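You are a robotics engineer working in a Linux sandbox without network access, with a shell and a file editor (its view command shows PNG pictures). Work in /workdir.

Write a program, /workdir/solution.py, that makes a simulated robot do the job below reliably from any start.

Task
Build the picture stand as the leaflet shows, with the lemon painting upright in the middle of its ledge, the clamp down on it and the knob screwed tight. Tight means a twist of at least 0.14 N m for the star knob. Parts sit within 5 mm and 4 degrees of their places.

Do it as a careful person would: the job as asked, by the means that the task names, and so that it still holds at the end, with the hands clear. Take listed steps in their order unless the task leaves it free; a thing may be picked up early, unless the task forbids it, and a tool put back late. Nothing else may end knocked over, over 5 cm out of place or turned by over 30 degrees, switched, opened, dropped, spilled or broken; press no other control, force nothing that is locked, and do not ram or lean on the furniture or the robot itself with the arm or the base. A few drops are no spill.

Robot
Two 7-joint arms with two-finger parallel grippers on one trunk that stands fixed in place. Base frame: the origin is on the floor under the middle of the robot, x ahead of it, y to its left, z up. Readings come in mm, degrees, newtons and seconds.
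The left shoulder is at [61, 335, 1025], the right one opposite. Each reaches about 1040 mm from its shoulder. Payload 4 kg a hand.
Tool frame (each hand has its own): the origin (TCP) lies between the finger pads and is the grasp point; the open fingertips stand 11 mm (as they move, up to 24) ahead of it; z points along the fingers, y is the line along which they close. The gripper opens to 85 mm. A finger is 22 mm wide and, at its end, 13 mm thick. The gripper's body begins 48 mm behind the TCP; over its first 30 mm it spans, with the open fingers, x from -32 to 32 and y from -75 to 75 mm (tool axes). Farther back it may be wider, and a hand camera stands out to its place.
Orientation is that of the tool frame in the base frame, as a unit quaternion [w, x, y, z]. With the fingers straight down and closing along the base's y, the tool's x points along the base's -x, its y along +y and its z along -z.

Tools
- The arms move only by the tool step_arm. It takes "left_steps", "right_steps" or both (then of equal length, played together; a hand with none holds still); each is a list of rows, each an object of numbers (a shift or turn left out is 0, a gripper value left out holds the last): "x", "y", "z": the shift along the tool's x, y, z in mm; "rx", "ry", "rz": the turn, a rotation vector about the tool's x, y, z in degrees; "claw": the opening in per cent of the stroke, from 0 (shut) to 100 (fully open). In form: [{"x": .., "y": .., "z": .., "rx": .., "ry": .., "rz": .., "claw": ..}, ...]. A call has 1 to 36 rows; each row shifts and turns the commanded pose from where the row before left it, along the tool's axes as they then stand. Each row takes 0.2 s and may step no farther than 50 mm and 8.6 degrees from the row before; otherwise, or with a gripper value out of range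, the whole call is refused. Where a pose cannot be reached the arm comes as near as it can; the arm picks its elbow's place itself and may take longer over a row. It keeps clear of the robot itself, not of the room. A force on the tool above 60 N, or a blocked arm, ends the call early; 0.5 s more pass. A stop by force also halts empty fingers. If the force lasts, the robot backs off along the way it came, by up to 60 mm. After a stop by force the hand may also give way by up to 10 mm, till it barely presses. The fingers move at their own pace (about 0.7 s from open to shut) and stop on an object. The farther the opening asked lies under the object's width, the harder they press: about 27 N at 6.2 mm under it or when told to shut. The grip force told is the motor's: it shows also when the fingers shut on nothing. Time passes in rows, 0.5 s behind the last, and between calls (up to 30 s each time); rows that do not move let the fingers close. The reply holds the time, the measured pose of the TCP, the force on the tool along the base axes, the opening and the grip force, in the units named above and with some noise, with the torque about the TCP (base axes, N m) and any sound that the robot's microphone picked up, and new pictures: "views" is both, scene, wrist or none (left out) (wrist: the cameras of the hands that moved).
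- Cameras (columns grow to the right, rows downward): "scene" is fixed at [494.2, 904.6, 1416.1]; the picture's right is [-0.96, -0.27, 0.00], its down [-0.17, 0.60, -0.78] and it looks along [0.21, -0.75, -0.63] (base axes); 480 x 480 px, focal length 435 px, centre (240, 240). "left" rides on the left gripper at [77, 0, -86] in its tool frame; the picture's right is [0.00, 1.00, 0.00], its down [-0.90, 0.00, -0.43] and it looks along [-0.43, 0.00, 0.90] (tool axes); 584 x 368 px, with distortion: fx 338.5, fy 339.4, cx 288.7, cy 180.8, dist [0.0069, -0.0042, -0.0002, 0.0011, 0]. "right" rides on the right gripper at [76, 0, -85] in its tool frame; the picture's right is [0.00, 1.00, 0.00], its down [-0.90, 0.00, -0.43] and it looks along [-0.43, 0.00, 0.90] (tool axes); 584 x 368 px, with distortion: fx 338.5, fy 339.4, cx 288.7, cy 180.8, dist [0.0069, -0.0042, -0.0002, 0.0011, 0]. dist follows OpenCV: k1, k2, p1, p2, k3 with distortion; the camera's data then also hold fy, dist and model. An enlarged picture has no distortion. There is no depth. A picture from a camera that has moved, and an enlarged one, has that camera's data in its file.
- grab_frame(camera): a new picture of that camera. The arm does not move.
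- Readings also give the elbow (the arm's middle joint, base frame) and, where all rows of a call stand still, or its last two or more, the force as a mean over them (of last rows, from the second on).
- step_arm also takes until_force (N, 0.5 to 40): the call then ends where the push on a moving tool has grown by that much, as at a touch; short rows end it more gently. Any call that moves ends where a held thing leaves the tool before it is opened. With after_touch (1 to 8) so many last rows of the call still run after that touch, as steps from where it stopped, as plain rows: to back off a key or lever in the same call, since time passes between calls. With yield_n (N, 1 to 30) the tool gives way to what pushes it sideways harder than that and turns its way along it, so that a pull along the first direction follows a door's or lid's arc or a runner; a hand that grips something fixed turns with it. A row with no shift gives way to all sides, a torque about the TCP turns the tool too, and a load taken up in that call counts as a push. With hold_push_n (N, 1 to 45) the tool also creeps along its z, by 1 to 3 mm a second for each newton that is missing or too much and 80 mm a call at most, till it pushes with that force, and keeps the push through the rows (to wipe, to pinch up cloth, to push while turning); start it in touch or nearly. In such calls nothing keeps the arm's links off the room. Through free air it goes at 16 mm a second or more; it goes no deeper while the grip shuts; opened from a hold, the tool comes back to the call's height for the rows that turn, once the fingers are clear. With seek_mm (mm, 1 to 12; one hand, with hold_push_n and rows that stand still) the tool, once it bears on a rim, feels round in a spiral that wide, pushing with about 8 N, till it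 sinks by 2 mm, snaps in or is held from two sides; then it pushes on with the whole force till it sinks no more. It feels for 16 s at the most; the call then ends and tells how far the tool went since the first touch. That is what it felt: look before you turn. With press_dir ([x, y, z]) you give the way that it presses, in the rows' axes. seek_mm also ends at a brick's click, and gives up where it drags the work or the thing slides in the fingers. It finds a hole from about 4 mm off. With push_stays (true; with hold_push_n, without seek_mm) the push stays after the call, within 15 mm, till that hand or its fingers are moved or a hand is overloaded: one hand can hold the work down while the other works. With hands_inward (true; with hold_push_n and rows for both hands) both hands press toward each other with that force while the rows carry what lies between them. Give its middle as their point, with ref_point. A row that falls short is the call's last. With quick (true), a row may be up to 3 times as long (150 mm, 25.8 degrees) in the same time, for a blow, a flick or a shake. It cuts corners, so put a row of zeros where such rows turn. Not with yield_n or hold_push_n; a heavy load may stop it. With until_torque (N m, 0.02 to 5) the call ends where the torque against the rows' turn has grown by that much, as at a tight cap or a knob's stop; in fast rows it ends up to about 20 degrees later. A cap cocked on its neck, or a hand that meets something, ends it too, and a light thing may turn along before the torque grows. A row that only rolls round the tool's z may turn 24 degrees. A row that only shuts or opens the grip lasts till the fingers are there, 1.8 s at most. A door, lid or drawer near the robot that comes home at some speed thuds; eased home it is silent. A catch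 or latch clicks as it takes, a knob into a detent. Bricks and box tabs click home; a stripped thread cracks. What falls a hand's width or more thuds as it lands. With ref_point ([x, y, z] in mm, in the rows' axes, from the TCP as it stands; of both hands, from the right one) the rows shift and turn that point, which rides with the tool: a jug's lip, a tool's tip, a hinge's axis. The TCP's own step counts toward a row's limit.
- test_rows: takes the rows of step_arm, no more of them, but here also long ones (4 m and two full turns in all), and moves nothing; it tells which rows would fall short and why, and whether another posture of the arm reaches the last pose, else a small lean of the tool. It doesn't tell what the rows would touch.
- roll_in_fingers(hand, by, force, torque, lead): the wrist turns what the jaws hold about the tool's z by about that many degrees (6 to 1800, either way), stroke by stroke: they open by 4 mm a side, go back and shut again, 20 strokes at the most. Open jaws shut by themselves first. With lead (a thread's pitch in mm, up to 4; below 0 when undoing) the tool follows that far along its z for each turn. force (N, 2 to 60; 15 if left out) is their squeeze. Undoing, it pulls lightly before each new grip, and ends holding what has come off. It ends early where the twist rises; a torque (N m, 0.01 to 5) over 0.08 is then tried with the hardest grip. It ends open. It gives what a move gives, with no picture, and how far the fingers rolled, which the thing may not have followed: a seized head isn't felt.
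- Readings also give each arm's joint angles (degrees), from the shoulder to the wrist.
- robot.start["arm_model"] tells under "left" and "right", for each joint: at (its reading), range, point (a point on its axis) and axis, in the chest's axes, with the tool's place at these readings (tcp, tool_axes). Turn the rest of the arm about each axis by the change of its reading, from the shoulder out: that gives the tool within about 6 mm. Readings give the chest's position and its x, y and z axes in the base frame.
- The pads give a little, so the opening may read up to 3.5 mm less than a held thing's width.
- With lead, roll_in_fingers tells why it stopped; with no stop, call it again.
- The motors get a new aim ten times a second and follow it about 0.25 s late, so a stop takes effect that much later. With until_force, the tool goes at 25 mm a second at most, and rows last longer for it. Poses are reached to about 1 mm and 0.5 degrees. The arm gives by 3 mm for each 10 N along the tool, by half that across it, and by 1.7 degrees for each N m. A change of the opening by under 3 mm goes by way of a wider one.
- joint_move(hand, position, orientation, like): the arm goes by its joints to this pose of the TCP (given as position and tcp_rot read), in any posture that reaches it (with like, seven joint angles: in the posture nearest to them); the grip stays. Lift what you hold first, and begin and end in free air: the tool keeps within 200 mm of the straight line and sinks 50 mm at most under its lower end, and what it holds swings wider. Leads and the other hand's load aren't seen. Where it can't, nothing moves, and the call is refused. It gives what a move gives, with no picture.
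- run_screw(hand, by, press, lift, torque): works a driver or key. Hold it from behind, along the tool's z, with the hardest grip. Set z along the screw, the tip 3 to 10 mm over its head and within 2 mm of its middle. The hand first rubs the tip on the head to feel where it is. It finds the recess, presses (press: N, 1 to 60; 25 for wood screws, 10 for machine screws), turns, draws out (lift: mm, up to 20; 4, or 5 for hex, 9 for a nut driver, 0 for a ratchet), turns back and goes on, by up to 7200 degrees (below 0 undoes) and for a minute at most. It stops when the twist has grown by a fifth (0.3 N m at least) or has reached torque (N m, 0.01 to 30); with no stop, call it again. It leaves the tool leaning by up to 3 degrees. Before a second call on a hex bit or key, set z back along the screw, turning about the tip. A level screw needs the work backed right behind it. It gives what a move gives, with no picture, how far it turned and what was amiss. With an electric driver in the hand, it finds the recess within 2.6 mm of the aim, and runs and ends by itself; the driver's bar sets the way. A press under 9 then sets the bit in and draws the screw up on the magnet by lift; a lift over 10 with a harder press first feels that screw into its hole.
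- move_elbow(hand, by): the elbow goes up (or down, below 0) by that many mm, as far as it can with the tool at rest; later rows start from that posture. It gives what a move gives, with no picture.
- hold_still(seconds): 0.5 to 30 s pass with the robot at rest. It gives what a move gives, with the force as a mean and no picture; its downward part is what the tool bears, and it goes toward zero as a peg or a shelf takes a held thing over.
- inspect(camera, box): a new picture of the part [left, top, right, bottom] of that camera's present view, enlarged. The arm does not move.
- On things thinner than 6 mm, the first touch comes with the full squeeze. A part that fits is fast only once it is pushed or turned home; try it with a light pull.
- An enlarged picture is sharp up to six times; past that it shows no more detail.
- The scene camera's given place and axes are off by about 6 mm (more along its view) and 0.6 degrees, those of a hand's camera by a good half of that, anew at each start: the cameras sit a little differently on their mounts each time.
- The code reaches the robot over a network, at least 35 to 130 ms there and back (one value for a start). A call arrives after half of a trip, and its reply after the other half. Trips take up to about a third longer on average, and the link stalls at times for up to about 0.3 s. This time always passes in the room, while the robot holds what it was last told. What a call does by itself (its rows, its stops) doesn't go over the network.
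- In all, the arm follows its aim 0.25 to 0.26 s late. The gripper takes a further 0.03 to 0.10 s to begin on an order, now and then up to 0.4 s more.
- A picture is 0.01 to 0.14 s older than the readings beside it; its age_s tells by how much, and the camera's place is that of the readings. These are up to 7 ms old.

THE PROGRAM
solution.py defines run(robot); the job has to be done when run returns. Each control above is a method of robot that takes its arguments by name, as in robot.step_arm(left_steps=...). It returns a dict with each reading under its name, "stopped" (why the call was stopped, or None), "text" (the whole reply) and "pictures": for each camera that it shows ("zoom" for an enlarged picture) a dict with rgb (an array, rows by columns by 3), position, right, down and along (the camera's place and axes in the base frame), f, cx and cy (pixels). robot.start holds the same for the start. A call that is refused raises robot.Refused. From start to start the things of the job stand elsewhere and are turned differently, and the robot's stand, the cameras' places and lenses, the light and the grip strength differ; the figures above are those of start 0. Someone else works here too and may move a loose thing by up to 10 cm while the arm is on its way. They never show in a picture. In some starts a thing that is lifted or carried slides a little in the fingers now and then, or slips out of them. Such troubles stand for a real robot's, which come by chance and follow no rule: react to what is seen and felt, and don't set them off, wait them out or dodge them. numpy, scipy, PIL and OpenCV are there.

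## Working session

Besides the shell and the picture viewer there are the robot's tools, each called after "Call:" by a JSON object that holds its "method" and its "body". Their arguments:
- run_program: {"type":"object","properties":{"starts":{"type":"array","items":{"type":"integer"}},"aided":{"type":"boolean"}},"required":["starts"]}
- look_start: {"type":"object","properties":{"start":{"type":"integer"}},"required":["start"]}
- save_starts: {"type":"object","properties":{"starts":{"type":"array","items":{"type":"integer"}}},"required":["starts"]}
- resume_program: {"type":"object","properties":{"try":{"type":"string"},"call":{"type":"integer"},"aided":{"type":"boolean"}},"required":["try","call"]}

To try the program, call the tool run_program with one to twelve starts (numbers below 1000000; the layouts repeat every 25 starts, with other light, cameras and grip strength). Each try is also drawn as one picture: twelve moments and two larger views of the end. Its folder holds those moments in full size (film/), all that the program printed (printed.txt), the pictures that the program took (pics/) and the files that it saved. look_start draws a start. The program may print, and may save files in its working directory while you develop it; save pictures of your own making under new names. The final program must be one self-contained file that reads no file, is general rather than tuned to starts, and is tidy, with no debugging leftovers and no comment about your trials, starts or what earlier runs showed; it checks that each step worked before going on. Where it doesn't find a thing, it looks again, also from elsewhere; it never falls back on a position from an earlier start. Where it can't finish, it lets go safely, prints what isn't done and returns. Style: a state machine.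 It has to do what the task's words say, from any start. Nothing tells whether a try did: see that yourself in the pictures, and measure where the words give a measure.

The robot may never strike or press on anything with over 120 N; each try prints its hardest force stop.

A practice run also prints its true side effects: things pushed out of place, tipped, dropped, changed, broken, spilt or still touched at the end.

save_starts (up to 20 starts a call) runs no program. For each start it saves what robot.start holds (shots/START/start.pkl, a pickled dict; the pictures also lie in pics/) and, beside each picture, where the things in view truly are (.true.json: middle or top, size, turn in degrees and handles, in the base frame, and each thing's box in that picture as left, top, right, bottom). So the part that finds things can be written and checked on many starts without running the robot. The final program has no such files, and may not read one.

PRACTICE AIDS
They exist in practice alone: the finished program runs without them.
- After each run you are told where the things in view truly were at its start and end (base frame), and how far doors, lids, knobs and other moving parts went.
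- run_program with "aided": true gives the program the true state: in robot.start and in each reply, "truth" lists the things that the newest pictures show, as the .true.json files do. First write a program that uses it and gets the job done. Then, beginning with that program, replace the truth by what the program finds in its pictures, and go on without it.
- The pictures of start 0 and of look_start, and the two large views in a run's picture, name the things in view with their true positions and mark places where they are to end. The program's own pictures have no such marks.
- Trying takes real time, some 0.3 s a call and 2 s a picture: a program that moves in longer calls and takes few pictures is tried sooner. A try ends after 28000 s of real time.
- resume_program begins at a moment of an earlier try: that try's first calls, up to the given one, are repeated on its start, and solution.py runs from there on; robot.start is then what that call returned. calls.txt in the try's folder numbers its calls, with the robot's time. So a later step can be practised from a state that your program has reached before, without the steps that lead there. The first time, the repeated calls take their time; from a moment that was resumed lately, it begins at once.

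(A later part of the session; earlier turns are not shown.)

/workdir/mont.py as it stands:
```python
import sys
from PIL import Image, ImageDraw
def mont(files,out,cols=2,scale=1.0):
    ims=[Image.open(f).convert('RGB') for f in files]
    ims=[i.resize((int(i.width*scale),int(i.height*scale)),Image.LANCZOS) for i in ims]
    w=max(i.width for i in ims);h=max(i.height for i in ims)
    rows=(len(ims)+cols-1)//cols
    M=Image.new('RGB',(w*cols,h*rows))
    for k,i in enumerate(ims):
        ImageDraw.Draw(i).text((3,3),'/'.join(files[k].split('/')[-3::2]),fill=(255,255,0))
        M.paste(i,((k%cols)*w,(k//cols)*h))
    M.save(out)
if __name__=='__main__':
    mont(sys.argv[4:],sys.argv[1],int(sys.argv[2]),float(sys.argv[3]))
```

View /tmp/a.png

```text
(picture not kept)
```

```bash
cd /workdir; cat dev/e_arm.py; cat dev/c_boxes.py | sed -n 60,126p
```

```text
# --------------------------------------------------------------- the robot

CAMERA_MOUNT = frame((76.8, 0.0, -85.3), np.array([[0.0, -0.9026, -0.4305],
                                                   [1.0, 0.0, 0.0],
                                                   [0.0, -0.4305, 0.9026]]) / (1.0, 1.0000086, 1.0000086))
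LENS = np.array([338.5, 289.0, 181.0])
PICTURE_SIZE = np.array([584.0, 368.0])


class Trouble(Exception):
    """A step did not go as planned."""


class Refusal(Trouble):
    """The robot refused a call."""


class Moved(Trouble):
    """The thing that the work is done on has to be found anew."""

    def __init__(self, part):
        super().__init__(part)
        self.part = part

    def __str__(self):
        return f"the {self.part.name} is not where it was"


class BadHold(Trouble):
    """The part has to be taken anew."""


class Arm:
    """One arm: its readings, its commanded pose and its camera."""

    def __init__(self, rig, name):
        self.rig, self.name = rig, name
        start = rig.robot.start
        self.kin = Kinematics(start["arm_model"][name], np.array(start["chest position"]))
        self.mount = CAMERA_MOUNT.copy()
        self.table_colour = None
        self.aim = self.pose
        self.load = None
        self.way_out = []
        self.moving = False

    def reading(self, key):
        return self.rig.readings[f"{self.name}_{key}"]

    @property
    def pose(self):
        w, x, y, z = self.reading("tcp_rot")
        return frame(self.reading("position"), Rotation.from_quat([x, y, z, w]).as_matrix())

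    @property
    def joints(self):
        return np.array(self.reading("joint angles"), float)

    @property
    def roll(self):
        """The last joint's angle, counted the way that drives a screw in."""
        return self.joints[6] * self.kin.sign[6] * self.kin.tool[2, 2]

    @property
    def opening(self):
        return float(self.reading("finger_gap"))

    @property
    def force(self):
        return np.array(self.reading("ft_force"), float)

    def boxes(self, with_load=True):
        groups = [limb_boxes(self.kin, self.kin.forward(self.joints)[1]).item(0),
                  hand_boxes(self.opening).at(self.pose)]
        if self.load and with_load:
            groups.append(self.load.shape.boxes.at(self.pose @ self.load.hold))
        return Boxes.join(groups)

    def step(self, rows, **options):
        """Plays rows; returns why they were cut short, or None."""
        stopped = self.rig.call("step_arm", **{f"{self.name}_steps": rows}, **options)
        self.moving = bool(stopped) or any(set(row) - {"claw"} for row in rows[-2:])
        for row in rows:
            v = [row.get(k, 0.0) for k in ("x", "y", "z", "rx", "ry", "rz")]
            self.aim = self.aim @ frame(v[:3], rot(v[3:]))
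        if stopped:
            self.aim = self.pose
        elif "hold_push_n" in options:
            creep = self.aim[:3, :3] @ options.get("press_dir", EZ)
            self.aim = moved(self.aim, creep * (creep @ (self.pose - self.aim)[:3, 3]))
        return stopped

    def rows_to(self, goals, pace):
        rows, last = [], self.aim
        for goal in goals:
            distance, angle = difference(last, goal)
            n = int(max(1, np.ceil(distance / pace), np.ceil(angle / min(6.0, 1.0 + pace / 3.0))))
            poses = [between(last, goal, k / n) for k in range(n + 1)]
            for a, b in zip(poses, poses[1:]):
                d = inv(a) @ b
                values = np.r_[d[:3, 3], rotvec(d[:3, :3])]
                rows.append(dict(zip(("x", "y", "z", "rx", "ry", "rz"), map(float, values))))
            last = goal
        return rows

    def line(self, *goals, pace=20.0, rest=0, **options):
        """Straight moves through the goals at pace mm a row, then rest rows at a standstill."""
        rows = self.rows_to(goals, pace) + [{}] * rest
        for i in range(0, len(rows), 36):
            stopped = self.step(rows[i:i + 36], **options)
            if stopped:
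                return stopped
        return None

    def settle(self, goal):
        """Moves to the goal in free air, and makes up for a sag that exceeds the joints' coarseness."""
        for _ in range(3):
            if self.line(goal, rest=2):
                raise Trouble(f"the {self.name} hand met something")
            if close_to(self.pose, goal, 1.6, 0.6):
                break
            self.aim = between(self.aim, self.pose, 0.7)

    def wait(self, seconds=0.5):
        self.rig.call("hold_still", seconds=seconds)

    def steady(self):
        if self.moving:
            self.wait(0.8)
            self.moving = False

    def grip(self, opening):
        self.step([{"claw": float(np.clip(opening / 0.85, 0.0, 100.0))}])

    def swing(self, q, halvings=3):
        """Goes by the joints to the posture q, in shorter legs if refused; tells whether it got there."""
        T = self.kin.forward(q)[0][0]
        x, y, z, w = Rotation.from_matrix(T[:3, :3]).as_quat()
        try:
            stopped = self.rig.call("joint_move", hand=self.name, position=T[:3, 3].tolist(),
                                    orientation=[w, x, y, z], like=q.tolist())
        except Refusal:
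            return halvings > 0 and all(self.swing(leg, halvings - 1) for leg in ((self.joints + q) / 2, q))
        self.aim, self.moving = self.pose if stopped else T, True
        if stopped:
            raise Trouble(f"the {self.name} arm was stopped on its way: {stopped}")
        points = self.kin.forward(np.array([self.joints, q]))[1]
        return np.linalg.norm(points[0] - points[1], axis=1).max() < 90.0 and np.abs(self.joints - q).max() < 90.0


class Rig:
    """The robot and its latest readings."""

    def __init__(self, robot):
        self.robot = robot
        self.readings = dict(robot.start)
        self.arms = {name: Arm(self, name) for name in HANDS}

    def call(self, method, **arguments):
        try:
            reply = getattr(self.robot, method)(**arguments)
        except self.robot.Refused as refusal:
            raise Refusal(f"{method} was refused: {refusal}") from None
        self.readings.update(reply)
        return reply["stopped"]

    def other(self, arm):
        return self.arms["left" if arm.name == "right" else "right"]


    t, ha, hb = local[i, a, b], moving.half[a], fixed.half[b]
    A = moving.axes[i, a].transpose(0, 2, 1) @ fixed.axes[b]
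    near = np.clip(t, -hb, hb)
    for _ in range(3):
        own = t + np.einsum("ki,kij->kj", np.clip(np.einsum("kij,kj->ki", A, near - t), -ha, ha), A)
        near = np.clip(own, -hb, hb)
    eye = np.broadcast_to(np.eye(3), A.shape)
    crossed = np.cross(A[:, :, None], eye[:, None]).reshape(-1, 9, 3)
    axes = np.concatenate([A, eye, crossed, (own - near)[:, None]], 1)
    size = np.linalg.norm(axes, axis=2)
    apart = (np.abs(axes @ t[..., None]) - np.abs(axes) @ hb[..., None]
             - np.abs(axes @ A.transpose(0, 2, 1)) @ ha[..., None])[..., 0]
    apart = np.where(size > 1e-3, apart / np.maximum(size, 1e-3), -1e3).max(1)
    np.minimum.at(out, i, apart - moving.radius[a] - fixed.radius[b])
    return out


def hidden(eye, points, boxes, shrink=0.0):
    """Which points the boxes hide from the eye."""
    if not len(boxes.half) or not len(points):
        return np.zeros(len(points), bool)
    half = boxes.half + boxes.radius[:, None] * 0.9 - shrink
    o = np.einsum("bi,bij->bj", eye - boxes.centre, boxes.axes)
    d = ((points - eye) @ boxes.axes.transpose(1, 0, 2).reshape(3, -1)).reshape(len(points), -1, 3)
    d = 1.0 / np.where(np.abs(d) < 1e-9, 1e-9, d)
    t0, t1 = (-half - o) * d, (half - o) * d
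    enter, leave = np.minimum(t0, t1).max(2), np.maximum(t0, t1).min(2)
    return ((enter < leave) & (enter > 0) & (enter < 1)).any(1)


def fingertip(opening):
    """How far the fingertips stand ahead of the TCP."""
    return 24.0 - 57.0 * (1.0 - np.sqrt(1.0 - ((opening / 2.0 - 6.0) / 57.0) ** 2))


def finger_boxes(opening):
    h, t = opening / 2.0, fingertip(opening)
    return Boxes.of([(x0, x1, s * y0, s * y1, z0, z1) for s in (1, -1)
                     for x0, x1, y0, y1, z0, z1 in ((-11, 11, h, h + 13, t - 38, t),
                                                    (-15, 15, h, h + 31, t - 58, t - 37),
                                                    (-20, 20, 58, 76, -60, -32))])


PALM = Boxes.of([(-20, 20, -76, 76, -92, -56), (-20, 20, -40, 40, -60, -46),
                 (-56, -30, -18, 18, -120, -80), (58, 100, -17, 17, -122, -80),
                 (30, 82, -50, 50, -167, -140)])
WRIST = Boxes.of([(-12, 12, -12, 12, -240, -122)], 25.0)
TRUNK = Boxes.of([(-170, 170, -430, 430, 600, 760), (-130, -20, -45, 45, 700, 1900)])


def hand_boxes(opening):
    return Boxes.join([finger_boxes(opening), PALM, WRIST])


def limb_boxes(kin, points):
    """Capsules for forearm, elbow, wrist, wrist link, upper arm and base column."""
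    ends = ((3, 5), (3, 3), (5, 5), (5, 6), (1, 3), (0, 1))
    a, b = (points[:, [e[k] for e in ends]] for k in (0, 1))
    b[:, 3] = (a[:, 3] + b[:, 3]) / 2
    axes = np.zeros(a.shape + (3,))
    axes[..., 2] = z = unit(b - a + 1e-6 * EZ)
    axes[..., 0] = x = unit(np.cross(z, (0.36, 0.48, 0.8)))
    axes[..., 1] = np.cross(z, x)
    half = np.array([kin.fore, 0, 0, 84.0, kin.upper, 130.0])[:, None] * EZ / 2
    return Boxes((a + b) / 2, axes, half, np.array([48.0, 66.0, 58.0, 44.0, 54.0, 54.0]))
```

```bash
cd /workdir; grep -h "take clamp" runs/02[1-5]*/printed.txt runs/01[0-9]*/printed.txt | cut -c1-140 | sort -k5 | uniq | head -40; grep -h "take ledge\|take base" runs/02[1-5]*/printed.txt | cut -c1-140 | head -40; python3 mont.py /tmp/a.png 2 1.4 runs/025_start36/pics/{505,507,531}_right.png $(ls runs/025_start25/pics/*_right.png | awk -F'[/_]' '$5>470 && $5<476' | head -1)
```

```text
[367] t=663 cpu=61 take clamp left cost 12 w 50 grasp [  0. -15.  27.] [ 0.   0.9 -0.5] fits
[401] t=749 cpu=110 take clamp right cost 12 w 50 grasp [  0. -12.  30.] [ 0.   1.  -0.3] fits
[454] t=868 cpu=211 take clamp right cost 15 w 50 grasp [ 0. -8. 27.] [0. 1. 0.] fits
[456] t=838 cpu=142 take clamp right cost 17 w 50 grasp [  0. -12.  33.] [0.  1.  0.3] fits
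[417] t=854 cpu=218 take clamp right cost 17 w 50 grasp [ 0. -8. 27.] [0. 1. 0.] fits
[452] t=868 cpu=198 take clamp right cost 22 w 50 grasp [  0. -15.  18.] [0.  0.9 0.5] [604. 232.]
[467] t=911 cpu=212 take clamp right cost 22 w 50 grasp [  0. -15.  18.] [0.  0.9 0.5] [604. 232.]
[417] t=799 cpu=182 take clamp right cost 22 w 50 grasp [ 0. -8. 27.] [0. 1. 0.] fits
[420] t=858 cpu=176 take clamp right cost 22 w 50 grasp [ 0. -8. 27.] [0. 1. 0.] fits
[478] t=940 cpu=228 take clamp right cost 23 w 50 grasp [  0. -15.  18.] [0.  0.9 0.5] [604. 232.]
[33] t=74 cpu=94 take clamp right cost 26 w 50 grasp [  0. -15.  18.] [0.  0.9 0.5] [ 634. -450.]
[44] t=124 cpu=113 take clamp right cost 26 w 50 grasp [  0. -15.  18.] [0.  0.9 0.5] [ 634. -450.]
[423] t=786 cpu=206 take clamp right cost 34 w 50 grasp [  0. -13.  14.] [0.  0.7 0.7] [ 574. -280.]
[470] t=949 cpu=188 take clamp right cost 34 w 50 grasp [  0. -17.  31.] [0.  1.  0.3] fits
[391] t=734 cpu=139 take clamp right cost 41 w 50 grasp [  0. -12.  33.] [0.  1.  0.3] fits
[428] t=833 cpu=184 take clamp right cost 85 w 50 grasp [  0. -12.  24.] [0.  1.  0.3] fits
[400] t=786 cpu=183 take clamp right cost 86 w 50 grasp [  0. -12.  24.] [0.  1.  0.3] fits
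[416] t=816 cpu=183 take clamp right cost 88 w 50 grasp [  0. -12.  24.] [0.  1.  0.3] fits
[441] t=852 cpu=184 take clamp right cost 88 w 50 grasp [  0. -12.  24.] [0.  1.  0.3] fits
[73] t=176 cpu=88 take base left cost 8 w 52 grasp [ -2. -28.  39.] [ 0.3 -0.2 -0.9] [625.  59.]
[249] t=490 cpu=144 take ledge left cost 18 w 52 grasp [  0. -12.  36.] [ 0.   0.7 -0.7] fits
[32] t=70 cpu=70 take base right cost 11 w 52 grasp [  2. -28.  39.] [-0.3 -0.2 -0.9] [612.  51.]
[211] t=400 cpu=141 take ledge right cost 21 w 52 grasp [ 0.  4. 25.] [ 0.   0.3 -1. ] [ 616. -384.]
[241] t=476 cpu=144 take ledge right cost 13 w 52 grasp [ 0. -6. 30.] [ 0.   0.7 -0.7] fits
[33] t=80 cpu=72 take base right cost 8 w 52 grasp [  2. -28.  39.] [-0.3 -0.2 -0.9] [630. -73.]
[56] t=156 cpu=78 take base right cost 8 w 52 grasp [  2. -28.  39.] [-0.3 -0.2 -0.9] [630. -73.]
[248] t=508 cpu=144 take ledge right cost 24 w 52 grasp [ 0.  4. 25.] [ 0.   0.3 -1. ] [ 664. -532.]
[279] t=581 cpu=147 take ledge right cost 16 w 52 grasp [ 0. -9. 38.] [ 0.   0.7 -0.7] fits
[216] t=439 cpu=173 take ledge right cost 28 w 52 grasp [ 0.  4. 25.] [ 0.   0.3 -1. ] [ 598. -337.]
[248] t=512 cpu=177 take ledge left cost 15 w 52 grasp [ 0. -6. 36.] [ 0.   0.7 -0.7] fits
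[32] t=72 cpu=59 take base left cost 8 w 52 grasp [ -2. -28.  39.] [ 0.3 -0.2 -0.9] [625.  63.]
[211] t=415 cpu=95 take ledge left cost 14 w 52 grasp [ 0. -9. 38.] [ 0.   0.7 -0.7] fits
[32] t=71 cpu=67 take base left cost 11 w 52 grasp [  2. -28.  39.] [-0.3 -0.2 -0.9] [630. 151.]
[47] t=126 cpu=71 take base left cost 12 w 52 grasp [  2. -28.  39.] [-0.3 -0.2 -0.9] [630. 151.]
[60] t=158 cpu=74 take base left cost 8 w 52 grasp [ -2. -28.  39.] [ 0.3 -0.2 -0.9] [645.  95.]
[247] t=527 cpu=146 take ledge left cost 21 w 52 grasp [ 0. -5. 35.] [ 0.   0.9 -0.5] fits
[32] t=72 cpu=60 take base left cost 7 w 52 grasp [ -2. -28.  39.] [ 0.3 -0.2 -0.9] [625.  67.]
[214] t=395 cpu=96 take ledge left cost 14 w 52 grasp [ 0. -9. 38.] [ 0.   0.7 -0.7] fits
[33] t=72 cpu=62 take base left cost 8 w 52 grasp [ -2. -28.  39.] [ 0.3 -0.2 -0.9] [625.  63.]
[217] t=409 cpu=102 take ledge left cost 14 w 52 grasp [ 0. -9. 38.] [ 0.   0.7 -0.7] fits
[32] t=73 cpu=54 take base left cost 11 w 52 grasp [  2. -28.  39.] [-0.3 -0.2 -0.9] [630. 151.]
[256] t=500 cpu=91 take ledge left cost 24 w 52 grasp [ 0. -5. 34.] [ 0.   0.7 -0.7] fits
[32] t=75 cpu=58 take base left cost 10 w 52 grasp [ -2. -28.  39.] [ 0.3 -0.2 -0.9] [645.  99.]
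[205] t=426 cpu=140 take ledge right cost 28 w 52 grasp [ 0.  4. 25.] [ 0.   0.3 -1. ] [ 616. -532.]
[238] t=497 cpu=143 take ledge right cost 16 w 52 grasp [ 0. -9. 38.] [ 0.   0.7 -0.7] fits
```

```bash
cd /workdir; cat dev/l_grasp.py
```

```text
# ----------------------------------------------------------- grasp planning

HOVER = 70.0
LIFT = 70.0
SLACK = 14.0
KNOB_ROOM = 45.0
SITES = ((630.0, -90.0), (612.0, -90.0), (625.0, -83.0), (645.0, -87.0), (618.0, -97.0))


def raised(T, height):
    T = T.copy()
    T[..., 2, 3] += height
    return T


def stations(*poses, spacing=35.0):
    """Poses along straight lines through the given ones."""
    out = [poses[0]]
    for a, b in zip(poses, poses[1:]):
        n = int(np.ceil(difference(a, b)[0] / spacing + 1e-6))
        out += [between(a, b, (k + 1) / n) for k in range(n)]
    return out


def taking(pose, grasps):
    """Tool paths that come along the fingers to a part and, in their last two steps, lift it."""
    tool = pose @ grasps
    return np.stack([tool @ shift(z=-HOVER), tool @ shift(z=-HOVER / 2), tool,
                     raised(tool, LIFT / 2), raised(tool, LIFT)], 1)


def tipped(painting, angle):
    """The painting's pose when its rest is tipped over one edge of its foot."""
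    foot = shift(0.0, -35.0 * np.sign(angle), 0.0) @ inv(IN_REST)
    return painting @ foot @ turn(EX, angle) @ inv(foot)


def dragged(painting, angle, goal, last):
    """The painting's poses as it slides in its tipped rest to the goal and is raised to the last angle."""
    return [tipped(between(painting, goal, t), angle + share * (last - angle))
            for t, share in ((0.0, 0.0), (0.35, 0.0), (0.7, 0.0), (1.0, 0.0), (1.0, 0.5), (1.0, 1.0))]


def tipping(painting, angle, grasps):
    """Tool poses that reach slantwise over the painting's top and tip it nearly in line with the fingers."""
    side = np.sign(angle)
    top = shift(0.0, 8.6 * side, 160.0)

    def astride(share):
        slant = top @ turn(EX, (1.0 - share) * (angle + 8.0 * side)) @ inv(top)
        return (tipped(painting, share * angle) @ slant
                @ shift(0.0, -14.0 * side * (1.0 - share), -8.0 * (1.0 - share ** 3)) @ grasps)

    return [astride(0.0) @ shift(z=-back) for back in (55.0, 30.0)] + [astride(s) for s in (0.0, 0.4, 0.75)]


def drawing(painting, angle, goal, last, grasps):
    """Tool paths that tip the painting, slide it to the goal and let it stand up again."""
    return np.stack(tipping(painting, angle, grasps) + [T @ grasps for T in dragged(painting, angle, goal, last)]
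                    + tipping(goal, last, grasps)[::-1], 1)


def pushing(rest, goal, pushers):
    """Tool paths that come down before the rest, push it to the goal and draw back."""
    before = rest @ shift(y=-8.0 * np.sign(rest[0, 1])) @ pushers
    way = [between(rest, goal, t) for t in (0.0, 0.35, 0.7, 1.0)]
    coming = np.stack([before @ shift(z=-back) for back in (HOVER, HOVER / 2, 0.0)], 1)
    return np.concatenate([coming, putting(way, pushers)], 1)


def putting(way, grasps):
    """Tool paths that carry a part along its way and, in their last two steps, draw back."""
    tool = way[-1] @ grasps
    return np.stack([T @ grasps for T in way] + [tool @ shift(z=-25.0), tool @ shift(z=-60.0)], 1)


def resuming(pose, way, grasps):
    """Tool paths that come to a part and carry it on along its way."""
    return np.concatenate([taking(pose, grasps)[:, :3], putting(way, grasps)], 1)


def reach_costs(kin, paths):
    """What the arm's stretch along each tool path costs; infinite beyond its reach."""
    wrist = paths[..., :3, 3] - kin.hand * paths[..., :3, 2]
    stretch = np.linalg.norm(wrist - kin.shoulder, axis=-1) / (kin.upper + kin.fore)
    most, least = stretch.max(-1), stretch.min(-1)
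    return np.where((most < 0.988) & (least > 0.38),
                    250.0 * np.maximum(most - 0.92, 0.0) + 150.0 * np.maximum(0.5 - least, 0.0), np.inf)


def working_hand(width, opening):
    return Boxes.join([finger_boxes(opening), finger_boxes(width), PALM.grown(2.0), WRIST.grown(2.0)])


def height_over_table(hand, T):
    extent = np.abs(T[:, 2, :3]) @ hand.half.T + hand.radius
    return (T[:, 2, :3] @ hand.centre.T - extent).min(1) + T[:, 2, 3] - TABLE_HEIGHT


class Choices:
    """The free tool paths for some grasps of one grip, in any of several manners."""

    def __init__(self, space, poses, width, manners, grasps, opening):
        self.space = space
        self.paths = np.concatenate([make(poses[grasps]) for make, _ in manners])
        self.grasp = np.tile(grasps, len(manners))
        self.manner = np.repeat(np.arange(len(manners)), len(grasps))
        self.cost = np.array([cost for _, cost in manners])[self.manner] + reach_costs(space.kin, self.paths)
        self.keep(np.isfinite(self.cost))
        hand, room = working_hand(width, opening), np.full(len(self.cost), 8.0)
        for k in np.roll(np.arange(self.paths.shape[1]), 3):
            above = height_over_table(hand, self.paths[:, k]) > 1.8
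            self.keep(above)
            room = np.minimum(room[above], gap(hand.at(self.paths[:, k]), space.above_table, 8.0))
            self.keep(room > 2.0)
            room = room[room > 2.0]
        self.cost += 4.0 * (8.0 - room)

    def keep(self, which):
        self.paths, self.grasp, self.manner, self.cost = (
            v[which] for v in (self.paths, self.grasp, self.manner, self.cost))

    def least_costs(self, count):
        least = np.full(count, np.inf)
        np.minimum.at(least, self.grasp, self.cost)
        return least

    def tracks(self, grasps, onward=None):
        """For each grasp that the arm can follow: (cost, row, joint track), close to the onward tracks."""
        rows = [np.flatnonzero(self.grasp == g) for g in grasps]
        rows = np.array([r for group in rows for r in group[np.argsort(self.cost[group])[:3]]], int)
        near = np.array([onward[g][2][0] for g in self.grasp[rows]]) if onward else None
        best = {}
        for i, cost, track in self.space.tracks(self.paths[rows], near):
            grasp, cost = self.grasp[rows[i]], cost + self.cost[rows[i]]
            if cost < best.get(grasp, (np.inf,))[0]:
                best[grasp] = cost, rows[i], track
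        return best


@dataclass
class Plan:
    """How an arm takes a part and where it puts it; the purpose is to lay, fit, draw or push it."""

    cost: float
    arm: Arm
    part: Part
    width: float
    opening: float
    grasp: np.ndarray
    take_path: np.ndarray
    take_track: np.ndarray
    way: list
    put_track: np.ndarray
    purpose: str = "lay"

    @property
    def fits(self):
        return self.purpose == "fit"


def plan_move(arm, space, part, pose, ways, slack=SLACK, bias=None, limit=np.inf):
    """The cheapest plan to take the part at the pose and carry it along one of the ways, each with a cost."""
    best = None
    for grip in part.grips:
        costs = grip.cost if bias is None else grip.cost + bias(grip)
        opening = min(85.0, grip.width + slack)
        take = Choices(space, grip.poses, grip.width, [(partial(taking, pose), 0.0)],
                       np.flatnonzero(costs < limit), opening)
        lower = costs + take.least_costs(len(costs))
        put = Choices(space, grip.poses, grip.width, [(partial(putting, way), cost) for way, cost in ways],
                      np.flatnonzero(lower < limit), min(85.0, grip.width + SLACK))
        lower += put.least_costs(len(costs))
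        order = np.argsort(lower)[:400]
        for batch in np.split(order, np.arange(16, len(order), 16)):
            batch = batch[lower[batch] + 6.0 < limit]
            if not len(batch):
                break
            puts = put.tracks(batch)
            for g, (cost, row, track) in take.tracks(puts, puts).items():
                cost += costs[g] + puts[g][0]
                if cost < limit:
                    limit = cost
                    best = Plan(cost, arm, part, grip.width, opening, grip.poses[g], take.paths[row], track,
                                ways[put.manner[puts[g][1]]][0], puts[g][2])
    return best


def way_in(part, beam, twin):
    """The poses through which a part goes from free air to its seat."""
    seat = beam @ part.seat
    if part.name == "painting":
        return stations(seat @ shift(0, -30, 40), seat @ shift(0, -4, 30), seat)
    return [T @ twin for T in stations(seat @ shift(z=part.entry + 32.0), seat)]


def way_down(pose):
    return stations(raised(pose, LIFT - 1.0), pose)


def along_the_stud(grip):
    """Bars all grasps of the knob but those that it can be turned in."""
    return np.where((grip.poses[:, 2, 2] < -0.99) & (grip.width == 27.0), 0.0, np.inf)


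class Planner:
    """Chooses the stand's site and the moves that bring each part to it."""

    def __init__(self, cell):
        self.cell, self.parts, self.room = cell, cell.parts, cell.room

    def move(self, part, pose, ways, bias=None):
        """The best plan of either arm, or None."""
        obstacles, best, rest = self.cell.obstacles(part), None, self.parts["rest"]
        if in_its_rest(part, pose):
            obstacles = Boxes.join([self.cell.obstacles(part, rest), rest.shape.boxes.at(rest_under(pose))])
        arms = sorted(self.cell.arms, key=lambda arm: np.linalg.norm(arm.kin.shoulder - pose[:3, 3]))
        for slack in (SLACK, SLACK / 2):
            for arm in arms:
                best = plan_move(arm, Space(arm.kin, obstacles, TRUNK), part, pose, ways, slack, bias,
                                 best.cost if best else 220.0) or best
            if best:
                break
        return best

    def stroke(self, purpose, part, poses, costs, width, opening, manners, goal):
        """The best plan of either arm for one unbroken tool path, or None."""
        best = None
        for arm in self.cell.arms:
            choices = Choices(Space(arm.kin, self.cell.obstacles(part), TRUNK), poses, width, manners,
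                              np.flatnonzero(np.isfinite(costs)), opening)
            choices.keep(gap(hand_boxes(opening).at(choices.paths[:, 2]), part.boxes()) > 2.0)
            lower = costs + choices.least_costs(len(costs))
            order = np.argsort(lower)[:min(96, np.isfinite(lower).sum())]
            for batch in np.split(order, np.arange(16, len(order), 16)):
                if not len(batch) or (best and lower[batch[0]] > best.cost):
                    break
                for g, (cost, row, track) in choices.tracks(batch).items():
                    if best is None or cost + costs[g] < best.cost:
                        best = Plan(cost + costs[g], arm, part, width, opening, poses[g], choices.paths[row],
                                    track, [goal], track, purpose)
        return best

    def can_take(self, part):
        return self.move(part, part.pose, [(way_down(part.pose), 0.0)]) is not None

    def ways_in(self, part):
        beam = self.parts["base"].pose @ BEAM
        return [(way_in(part, beam, twin), 0.0) for twin in part.twins]

    def ways_down(self, plan):
        """The plan's way to lay its part down; the knob's leads to wherever its block is now."""
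        if plan.part.name == "knob" and plan.way[-1][2, 2] > 0.99:
            spots = self.spots(plan.part, self.parts["base"].pose, [np.eye(4)])
            return [(way_down(pose), cost) for pose, cost in spots]
        return [(plan.way, 0.0)]

    def fitting(self, part, pose):
        """A plan that takes the part at the pose straight to its seat, or None."""
        plan = self.move(part, pose, self.ways_in(part), along_the_stud if part.name == "knob" else None)
        if plan:
            plan.purpose = "fit"
        return plan

    def fitting_on(self, part):
        """A plan that takes hold of a part that is stuck on the stand and carries it on to its seat, or None."""
        seat = self.parts["base"].pose @ BEAM @ part.seat
        manners = [(partial(resuming, part.pose, stations(part.pose @ shift(z=10.0), seat)), 0.0)]
        plans = [self.stroke("fit", part, grip.poses, grip.cost, grip.width, grip.width + SLACK, manners, seat)
                 for grip in part.grips]
        return min(filter(None, plans), key=lambda plan: plan.cost, default=None)

    def onward(self, plan, ways):
        """Plans the rest of a move anew for the part as it now sits in the fingers; tells whether it could."""
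        arm, grasp = plan.arm, inv(plan.part.hold)
        space, found = Space(arm.kin, self.cell.obstacles(), TRUNK), []
        for way, cost in ways:
            put = Choices(space, grasp[None], plan.width, [(partial(putting, way), cost)], [0], plan.width + SLACK)
            found += [(total, way, track) for total, _, track in put.tracks([0], {0: (0, 0, [arm.joints])}).values()]
        if found:
            plan.grasp, (_, plan.way, plan.put_track) = grasp, min(found, key=lambda f: f[0])
        return bool(found)

    @contextmanager
    def imagining(self, site, part):
        """The table as it will be when the part's turn comes, with the stand at the site."""
        poses = {name: other.pose for name, other in self.parts.items()}
        self.parts["base"].pose = site
        for name in ORDER[:ORDER.index(part.name)]:
            if not self.parts[name].fitted:
                self.parts[name].pose = site @ BEAM @ self.parts[name].seat
        try:
            yield
        finally:
            for name, pose in poses.items():
                self.parts[name].pose = pose

    def room_at(self, part, poses, things):
        """The room around the part at each pose; none where it would reach over the table's edge."""
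        boxes = part.shape.boxes.at(poses)
        nearest = (boxes.centre[..., 0] - (np.abs(boxes.axes[..., 0, :]) * boxes.half).sum(-1)).min(1)
        return np.minimum(gap(boxes, things, 130.0), 3.0 * (nearest - self.room.front))

    def standing(self, *without):
        """The obstacles over the table's top."""
        obstacles = self.cell.obstacles(*without)
        return obstacles.some(obstacles.centre[:, 2] > TABLE_HEIGHT)

    def can_drag(self, painting, angle, goal):
        rest = self.parts["rest"]
        both = Boxes.join([painting.shape.boxes, rest.shape.boxes.at(inv(IN_REST))])
        both = both.at(np.array(dragged(stood_up(painting.pose), angle, goal, 0.0)))
        return gap(both, self.standing(painting, rest)).min() > 6.0

    def nearer_places(self, painting):
        """Places to slide the painting to in its rest; those that leave the rest in order come first."""
        home, found = stood_up(painting.pose) @ inv(self.cell.drawn), []
        for x, y, yaw in itertools.product((0, -20, -34, -42, -70, -100), (0, 24, -24), range(-52, 53, 13)):
            pose = moved(home @ turn(EZ, yaw), (x, y, 0.0))
            if not close_to(pose, painting.pose, 8.0, 6.0) and self.can_drag(painting, 0.0, pose):
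                cost = 0.4 * np.hypot(x, y) + 0.2 * abs(y) + 0.8 * abs(yaw)
                found.append((pose, cost + 150.0 * (not close_to(pose, home, 42.5, 26.5))))
        return sorted(found, key=lambda spot: spot[1])

    def drawing_near(self, painting, site):
        """A plan that slides the painting in its rest to where it can be lifted out upright and fitted."""
        grip, start, side = painting.grips[0], stood_up(painting.pose), np.sign(painting.pose[0, 1])
        costs = np.where((grip.poses[:, 2, 3] > 140.0) & (grip.poses[:, 2, 2] < -0.45), grip.cost, np.inf)
        spots = self.good_spots(painting, site, self.nearer_places(painting))
        while some := sorted(itertools.islice(spots, 5), key=lambda spot: spot[1]):
            for goal, _ in some:
                manners = [(partial(drawing, start, side * angle, goal, side * last), angle + 0.6 * last)
                           for angle in (0, 10, 18, 25, 31, 37) if self.can_drag(painting, side * angle, goal)
                           for last in {0, angle // 2, angle}]
                plan = self.stroke("draw", painting, grip.poses, costs, grip.width, grip.width + 40.0, manners, goal)
                if plan:
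                    return plan
        return None

    def pushing_back(self, rest):
        """A plan that pushes the empty rest toward its place with shut fingers, off its middle to turn it."""
        side, back = np.sign(rest.pose[0, 1]), inv(self.cell.drawn)
        yaw = 0.7 * heading(back)
        advance = max(0.7 * side * back[1, 3], 70.0 * abs(np.radians(yaw)))
        touch = np.array([np.clip(5.0 * side * yaw, -48.0, 48.0), -35.0 * side, 0.0])
        ends, pushers = [(x, y, fingertip(0.0)) for x in (-11, 11) for y in (-13, 13)], []
        for pitch, slant, roll in itertools.product((50, 65, 80), (0, 25, -25, 50, -50), (0, 90, 180, 270)):
            T = turn(EZ, 90.0 * side + slant) @ turn(EY, 90.0 + pitch) @ turn(EZ, roll)
            tips = apply(T, ends)
            foremost = tips[np.argmax(side * tips[:, 1])]
            pushers.append(moved(T, touch - (*foremost[:2], tips[:, 2].min() - 4.0)))
        goal = rest.pose @ shift(y=side * advance) @ turn(EZ, yaw)
        return self.stroke("push", rest, np.array(pushers), np.zeros(len(pushers)), 0.0, 0.0,
                           [(partial(pushing, rest.pose, goal), 0.0)], goal)

    def spots(self, part, site, rests):
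        """Free places to lay the part down, as (pose, cost), the handiest first."""
        if in_its_rest(part, part.pose):
            return self.nearer_places(part)
        things = Boxes.join([self.standing(part), self.parts["base"].shape.boxes.at(site).grown(20.0)])
        xy = np.mgrid[self.room.front + 40.0:800.0:30.0, self.room.wall + 120.0:640.0:35.0].reshape(2, -1).T
        block, found = self.parts["block"].pose, []
        for rest, yaw in itertools.product(rests, np.arange(0.0, 180.0 if part.name == "rail" else 360.0, 30.0)):
            if part.name == "knob" and rest[2, 2] > 0.99 and block is not None:
                found.append((block @ IN_BLOCK @ turn(EZ, yaw), 0.0))
                continue
            poses = np.tile(frame((0, 0, self.room.table), rot(EZ, yaw)) @ rest, (len(xy), 1, 1))
            poses[:, :2, 3] += xy
            room = self.room_at(part, poses, things)
            for y, extra in ((site[1, 3] + 300.0, 0.0), (site[1, 3] - 300.0, 0.0), (0.0, 25.0)):
                cost = extra + np.hypot(0.2 * (xy[:, 0] - 610.0), 0.08 * (xy[:, 1] - y))
                cost += np.interp(room, (0.0, 60.0, 130.0), (50.0, 14.0, 0.0))
                cost[(room < 24.0) | (np.abs(xy[:, 1] - y) > (130.0 if extra else 300.0))] = np.inf
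                if np.isfinite(cost.min()):
                    found.append((poses[cost.argmin()], cost.min()))
        return sorted(found, key=lambda spot: spot[1])

    def good_spots(self, part, site, spots):
        """Those of the spots from which the part can be fitted, with the cost of that added."""
        for pose, cost in spots:
            with self.imagining(site, part):
                plan = self.fitting(part, pose)
            if plan:
                yield pose, cost + plan.cost

    def relay(self, part, site):
        """A plan that lays the part down where it can be fitted from, or else one move nearer to that."""
        def to(spots, pose):
            return self.move(part, pose, [(way_down(T), 0.5 * cost) for T, cost in spots]) if spots else None

        if in_its_rest(part, part.pose):
            return self.drawing_near(part, site)
        good = list(self.good_spots(part, site, self.spots(part, site, part.layings[:1])))
        plan = to(good, part.pose)
        if plan or not self.can_take(part):
            return plan
        legs = []
        for pose, cost in self.spots(part, site, part.layings):
            same_side = any(pose[2, :3] @ (part.pose @ twin)[2, :3] > 0.9 for twin in part.twins)
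            near = np.linalg.norm(apply(pose, part.shape.middle) - apply(part.pose, part.shape.middle)) < 60.0
            leg = to([(pose, cost)], part.pose)
            if leg and (any(self.good_spots(part, site, [(pose, cost)])) or to(good, pose)):
                return leg
            if leg and not (same_side and near):
                legs.append((leg.cost + 100.0 * same_side, leg))
        return min(legs, key=lambda leg: leg[0])[1] if legs else None

    def sites(self):
        """Places for the stand, facing the robot, as (pose, cost, parts in the way)."""
        base, ys = self.parts["base"], np.arange(self.room.wall + 440.0, 170.0, 4.0)
        loose = [self.parts[name] for name in ORDER if name != "painting"]
        kept = self.cell.things(base, *loose)
        if abs(wrap(heading(base.pose) + 90.0)) < 15.0 and 590.0 < base.pose[0, 3] < 670.0:
            yield base.pose, 0.0, []
        for x, yaw in SITES:
            poses = np.array([frame((max(x, self.room.front + 90.0), y, self.room.table), rot(EZ, yaw)) for y in ys])
            boxes = base.shape.boxes.at(poses)
            rooms = np.array([gap(boxes, part.boxes(), 35.0) for part in loose])
            cost = 0.1 * np.abs(ys - 30.0) + np.where(rooms < 7.0, 150.0, 0.05 * (35.0 - rooms) ** 2).sum(0)
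            cost += 12.0 * (KNOB_ROOM - gap(boxes, self.parts["knob"].boxes(), KNOB_ROOM).clip(0.0))
            best = np.where(gap(boxes, kept) > 20.0, cost, 1e4).argmin()
            yield poses[best], 60.0 + cost[best], [part for part, room in zip(loose, rooms[:, best]) if room < 7.0]

    def choose_site(self):
        """The best site, and the parts that have to be laid elsewhere before the stand is built there."""
        base, best = self.parts["base"], (np.inf, None, None)
        for site, cost, awkward in self.sites():
            if site is not base.pose and not self.move(base, base.pose, [(way_down(site), 0.0)]):
                cost += 500.0
            for part in (self.parts[name] for name in ORDER):
                if cost >= best[0]:
                    break
                with self.imagining(site, part):
                    plan = part not in awkward and self.fitting(part, part.pose)
                    if not (plan or part in awkward or part.name == "painting" or self.can_take(part)):
                        awkward.append(part)
                    spots = [] if plan else self.spots(part, site, part.layings[:1])
                cost += plan.cost if plan else 120.0 + next(self.good_spots(part, site, spots), (None, 2000.0))[1]
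                if part in awkward:
                    cost += 500.0 * (part.name == "knob") + 1000.0 * (not self.can_take(part))
            print("site", site[:2, 3].round(), round(heading(site)), round(cost), [p.name for p in awkward])  # DEV
            if cost < best[0]:
                best = cost, site, awkward
        return best[1:]
```

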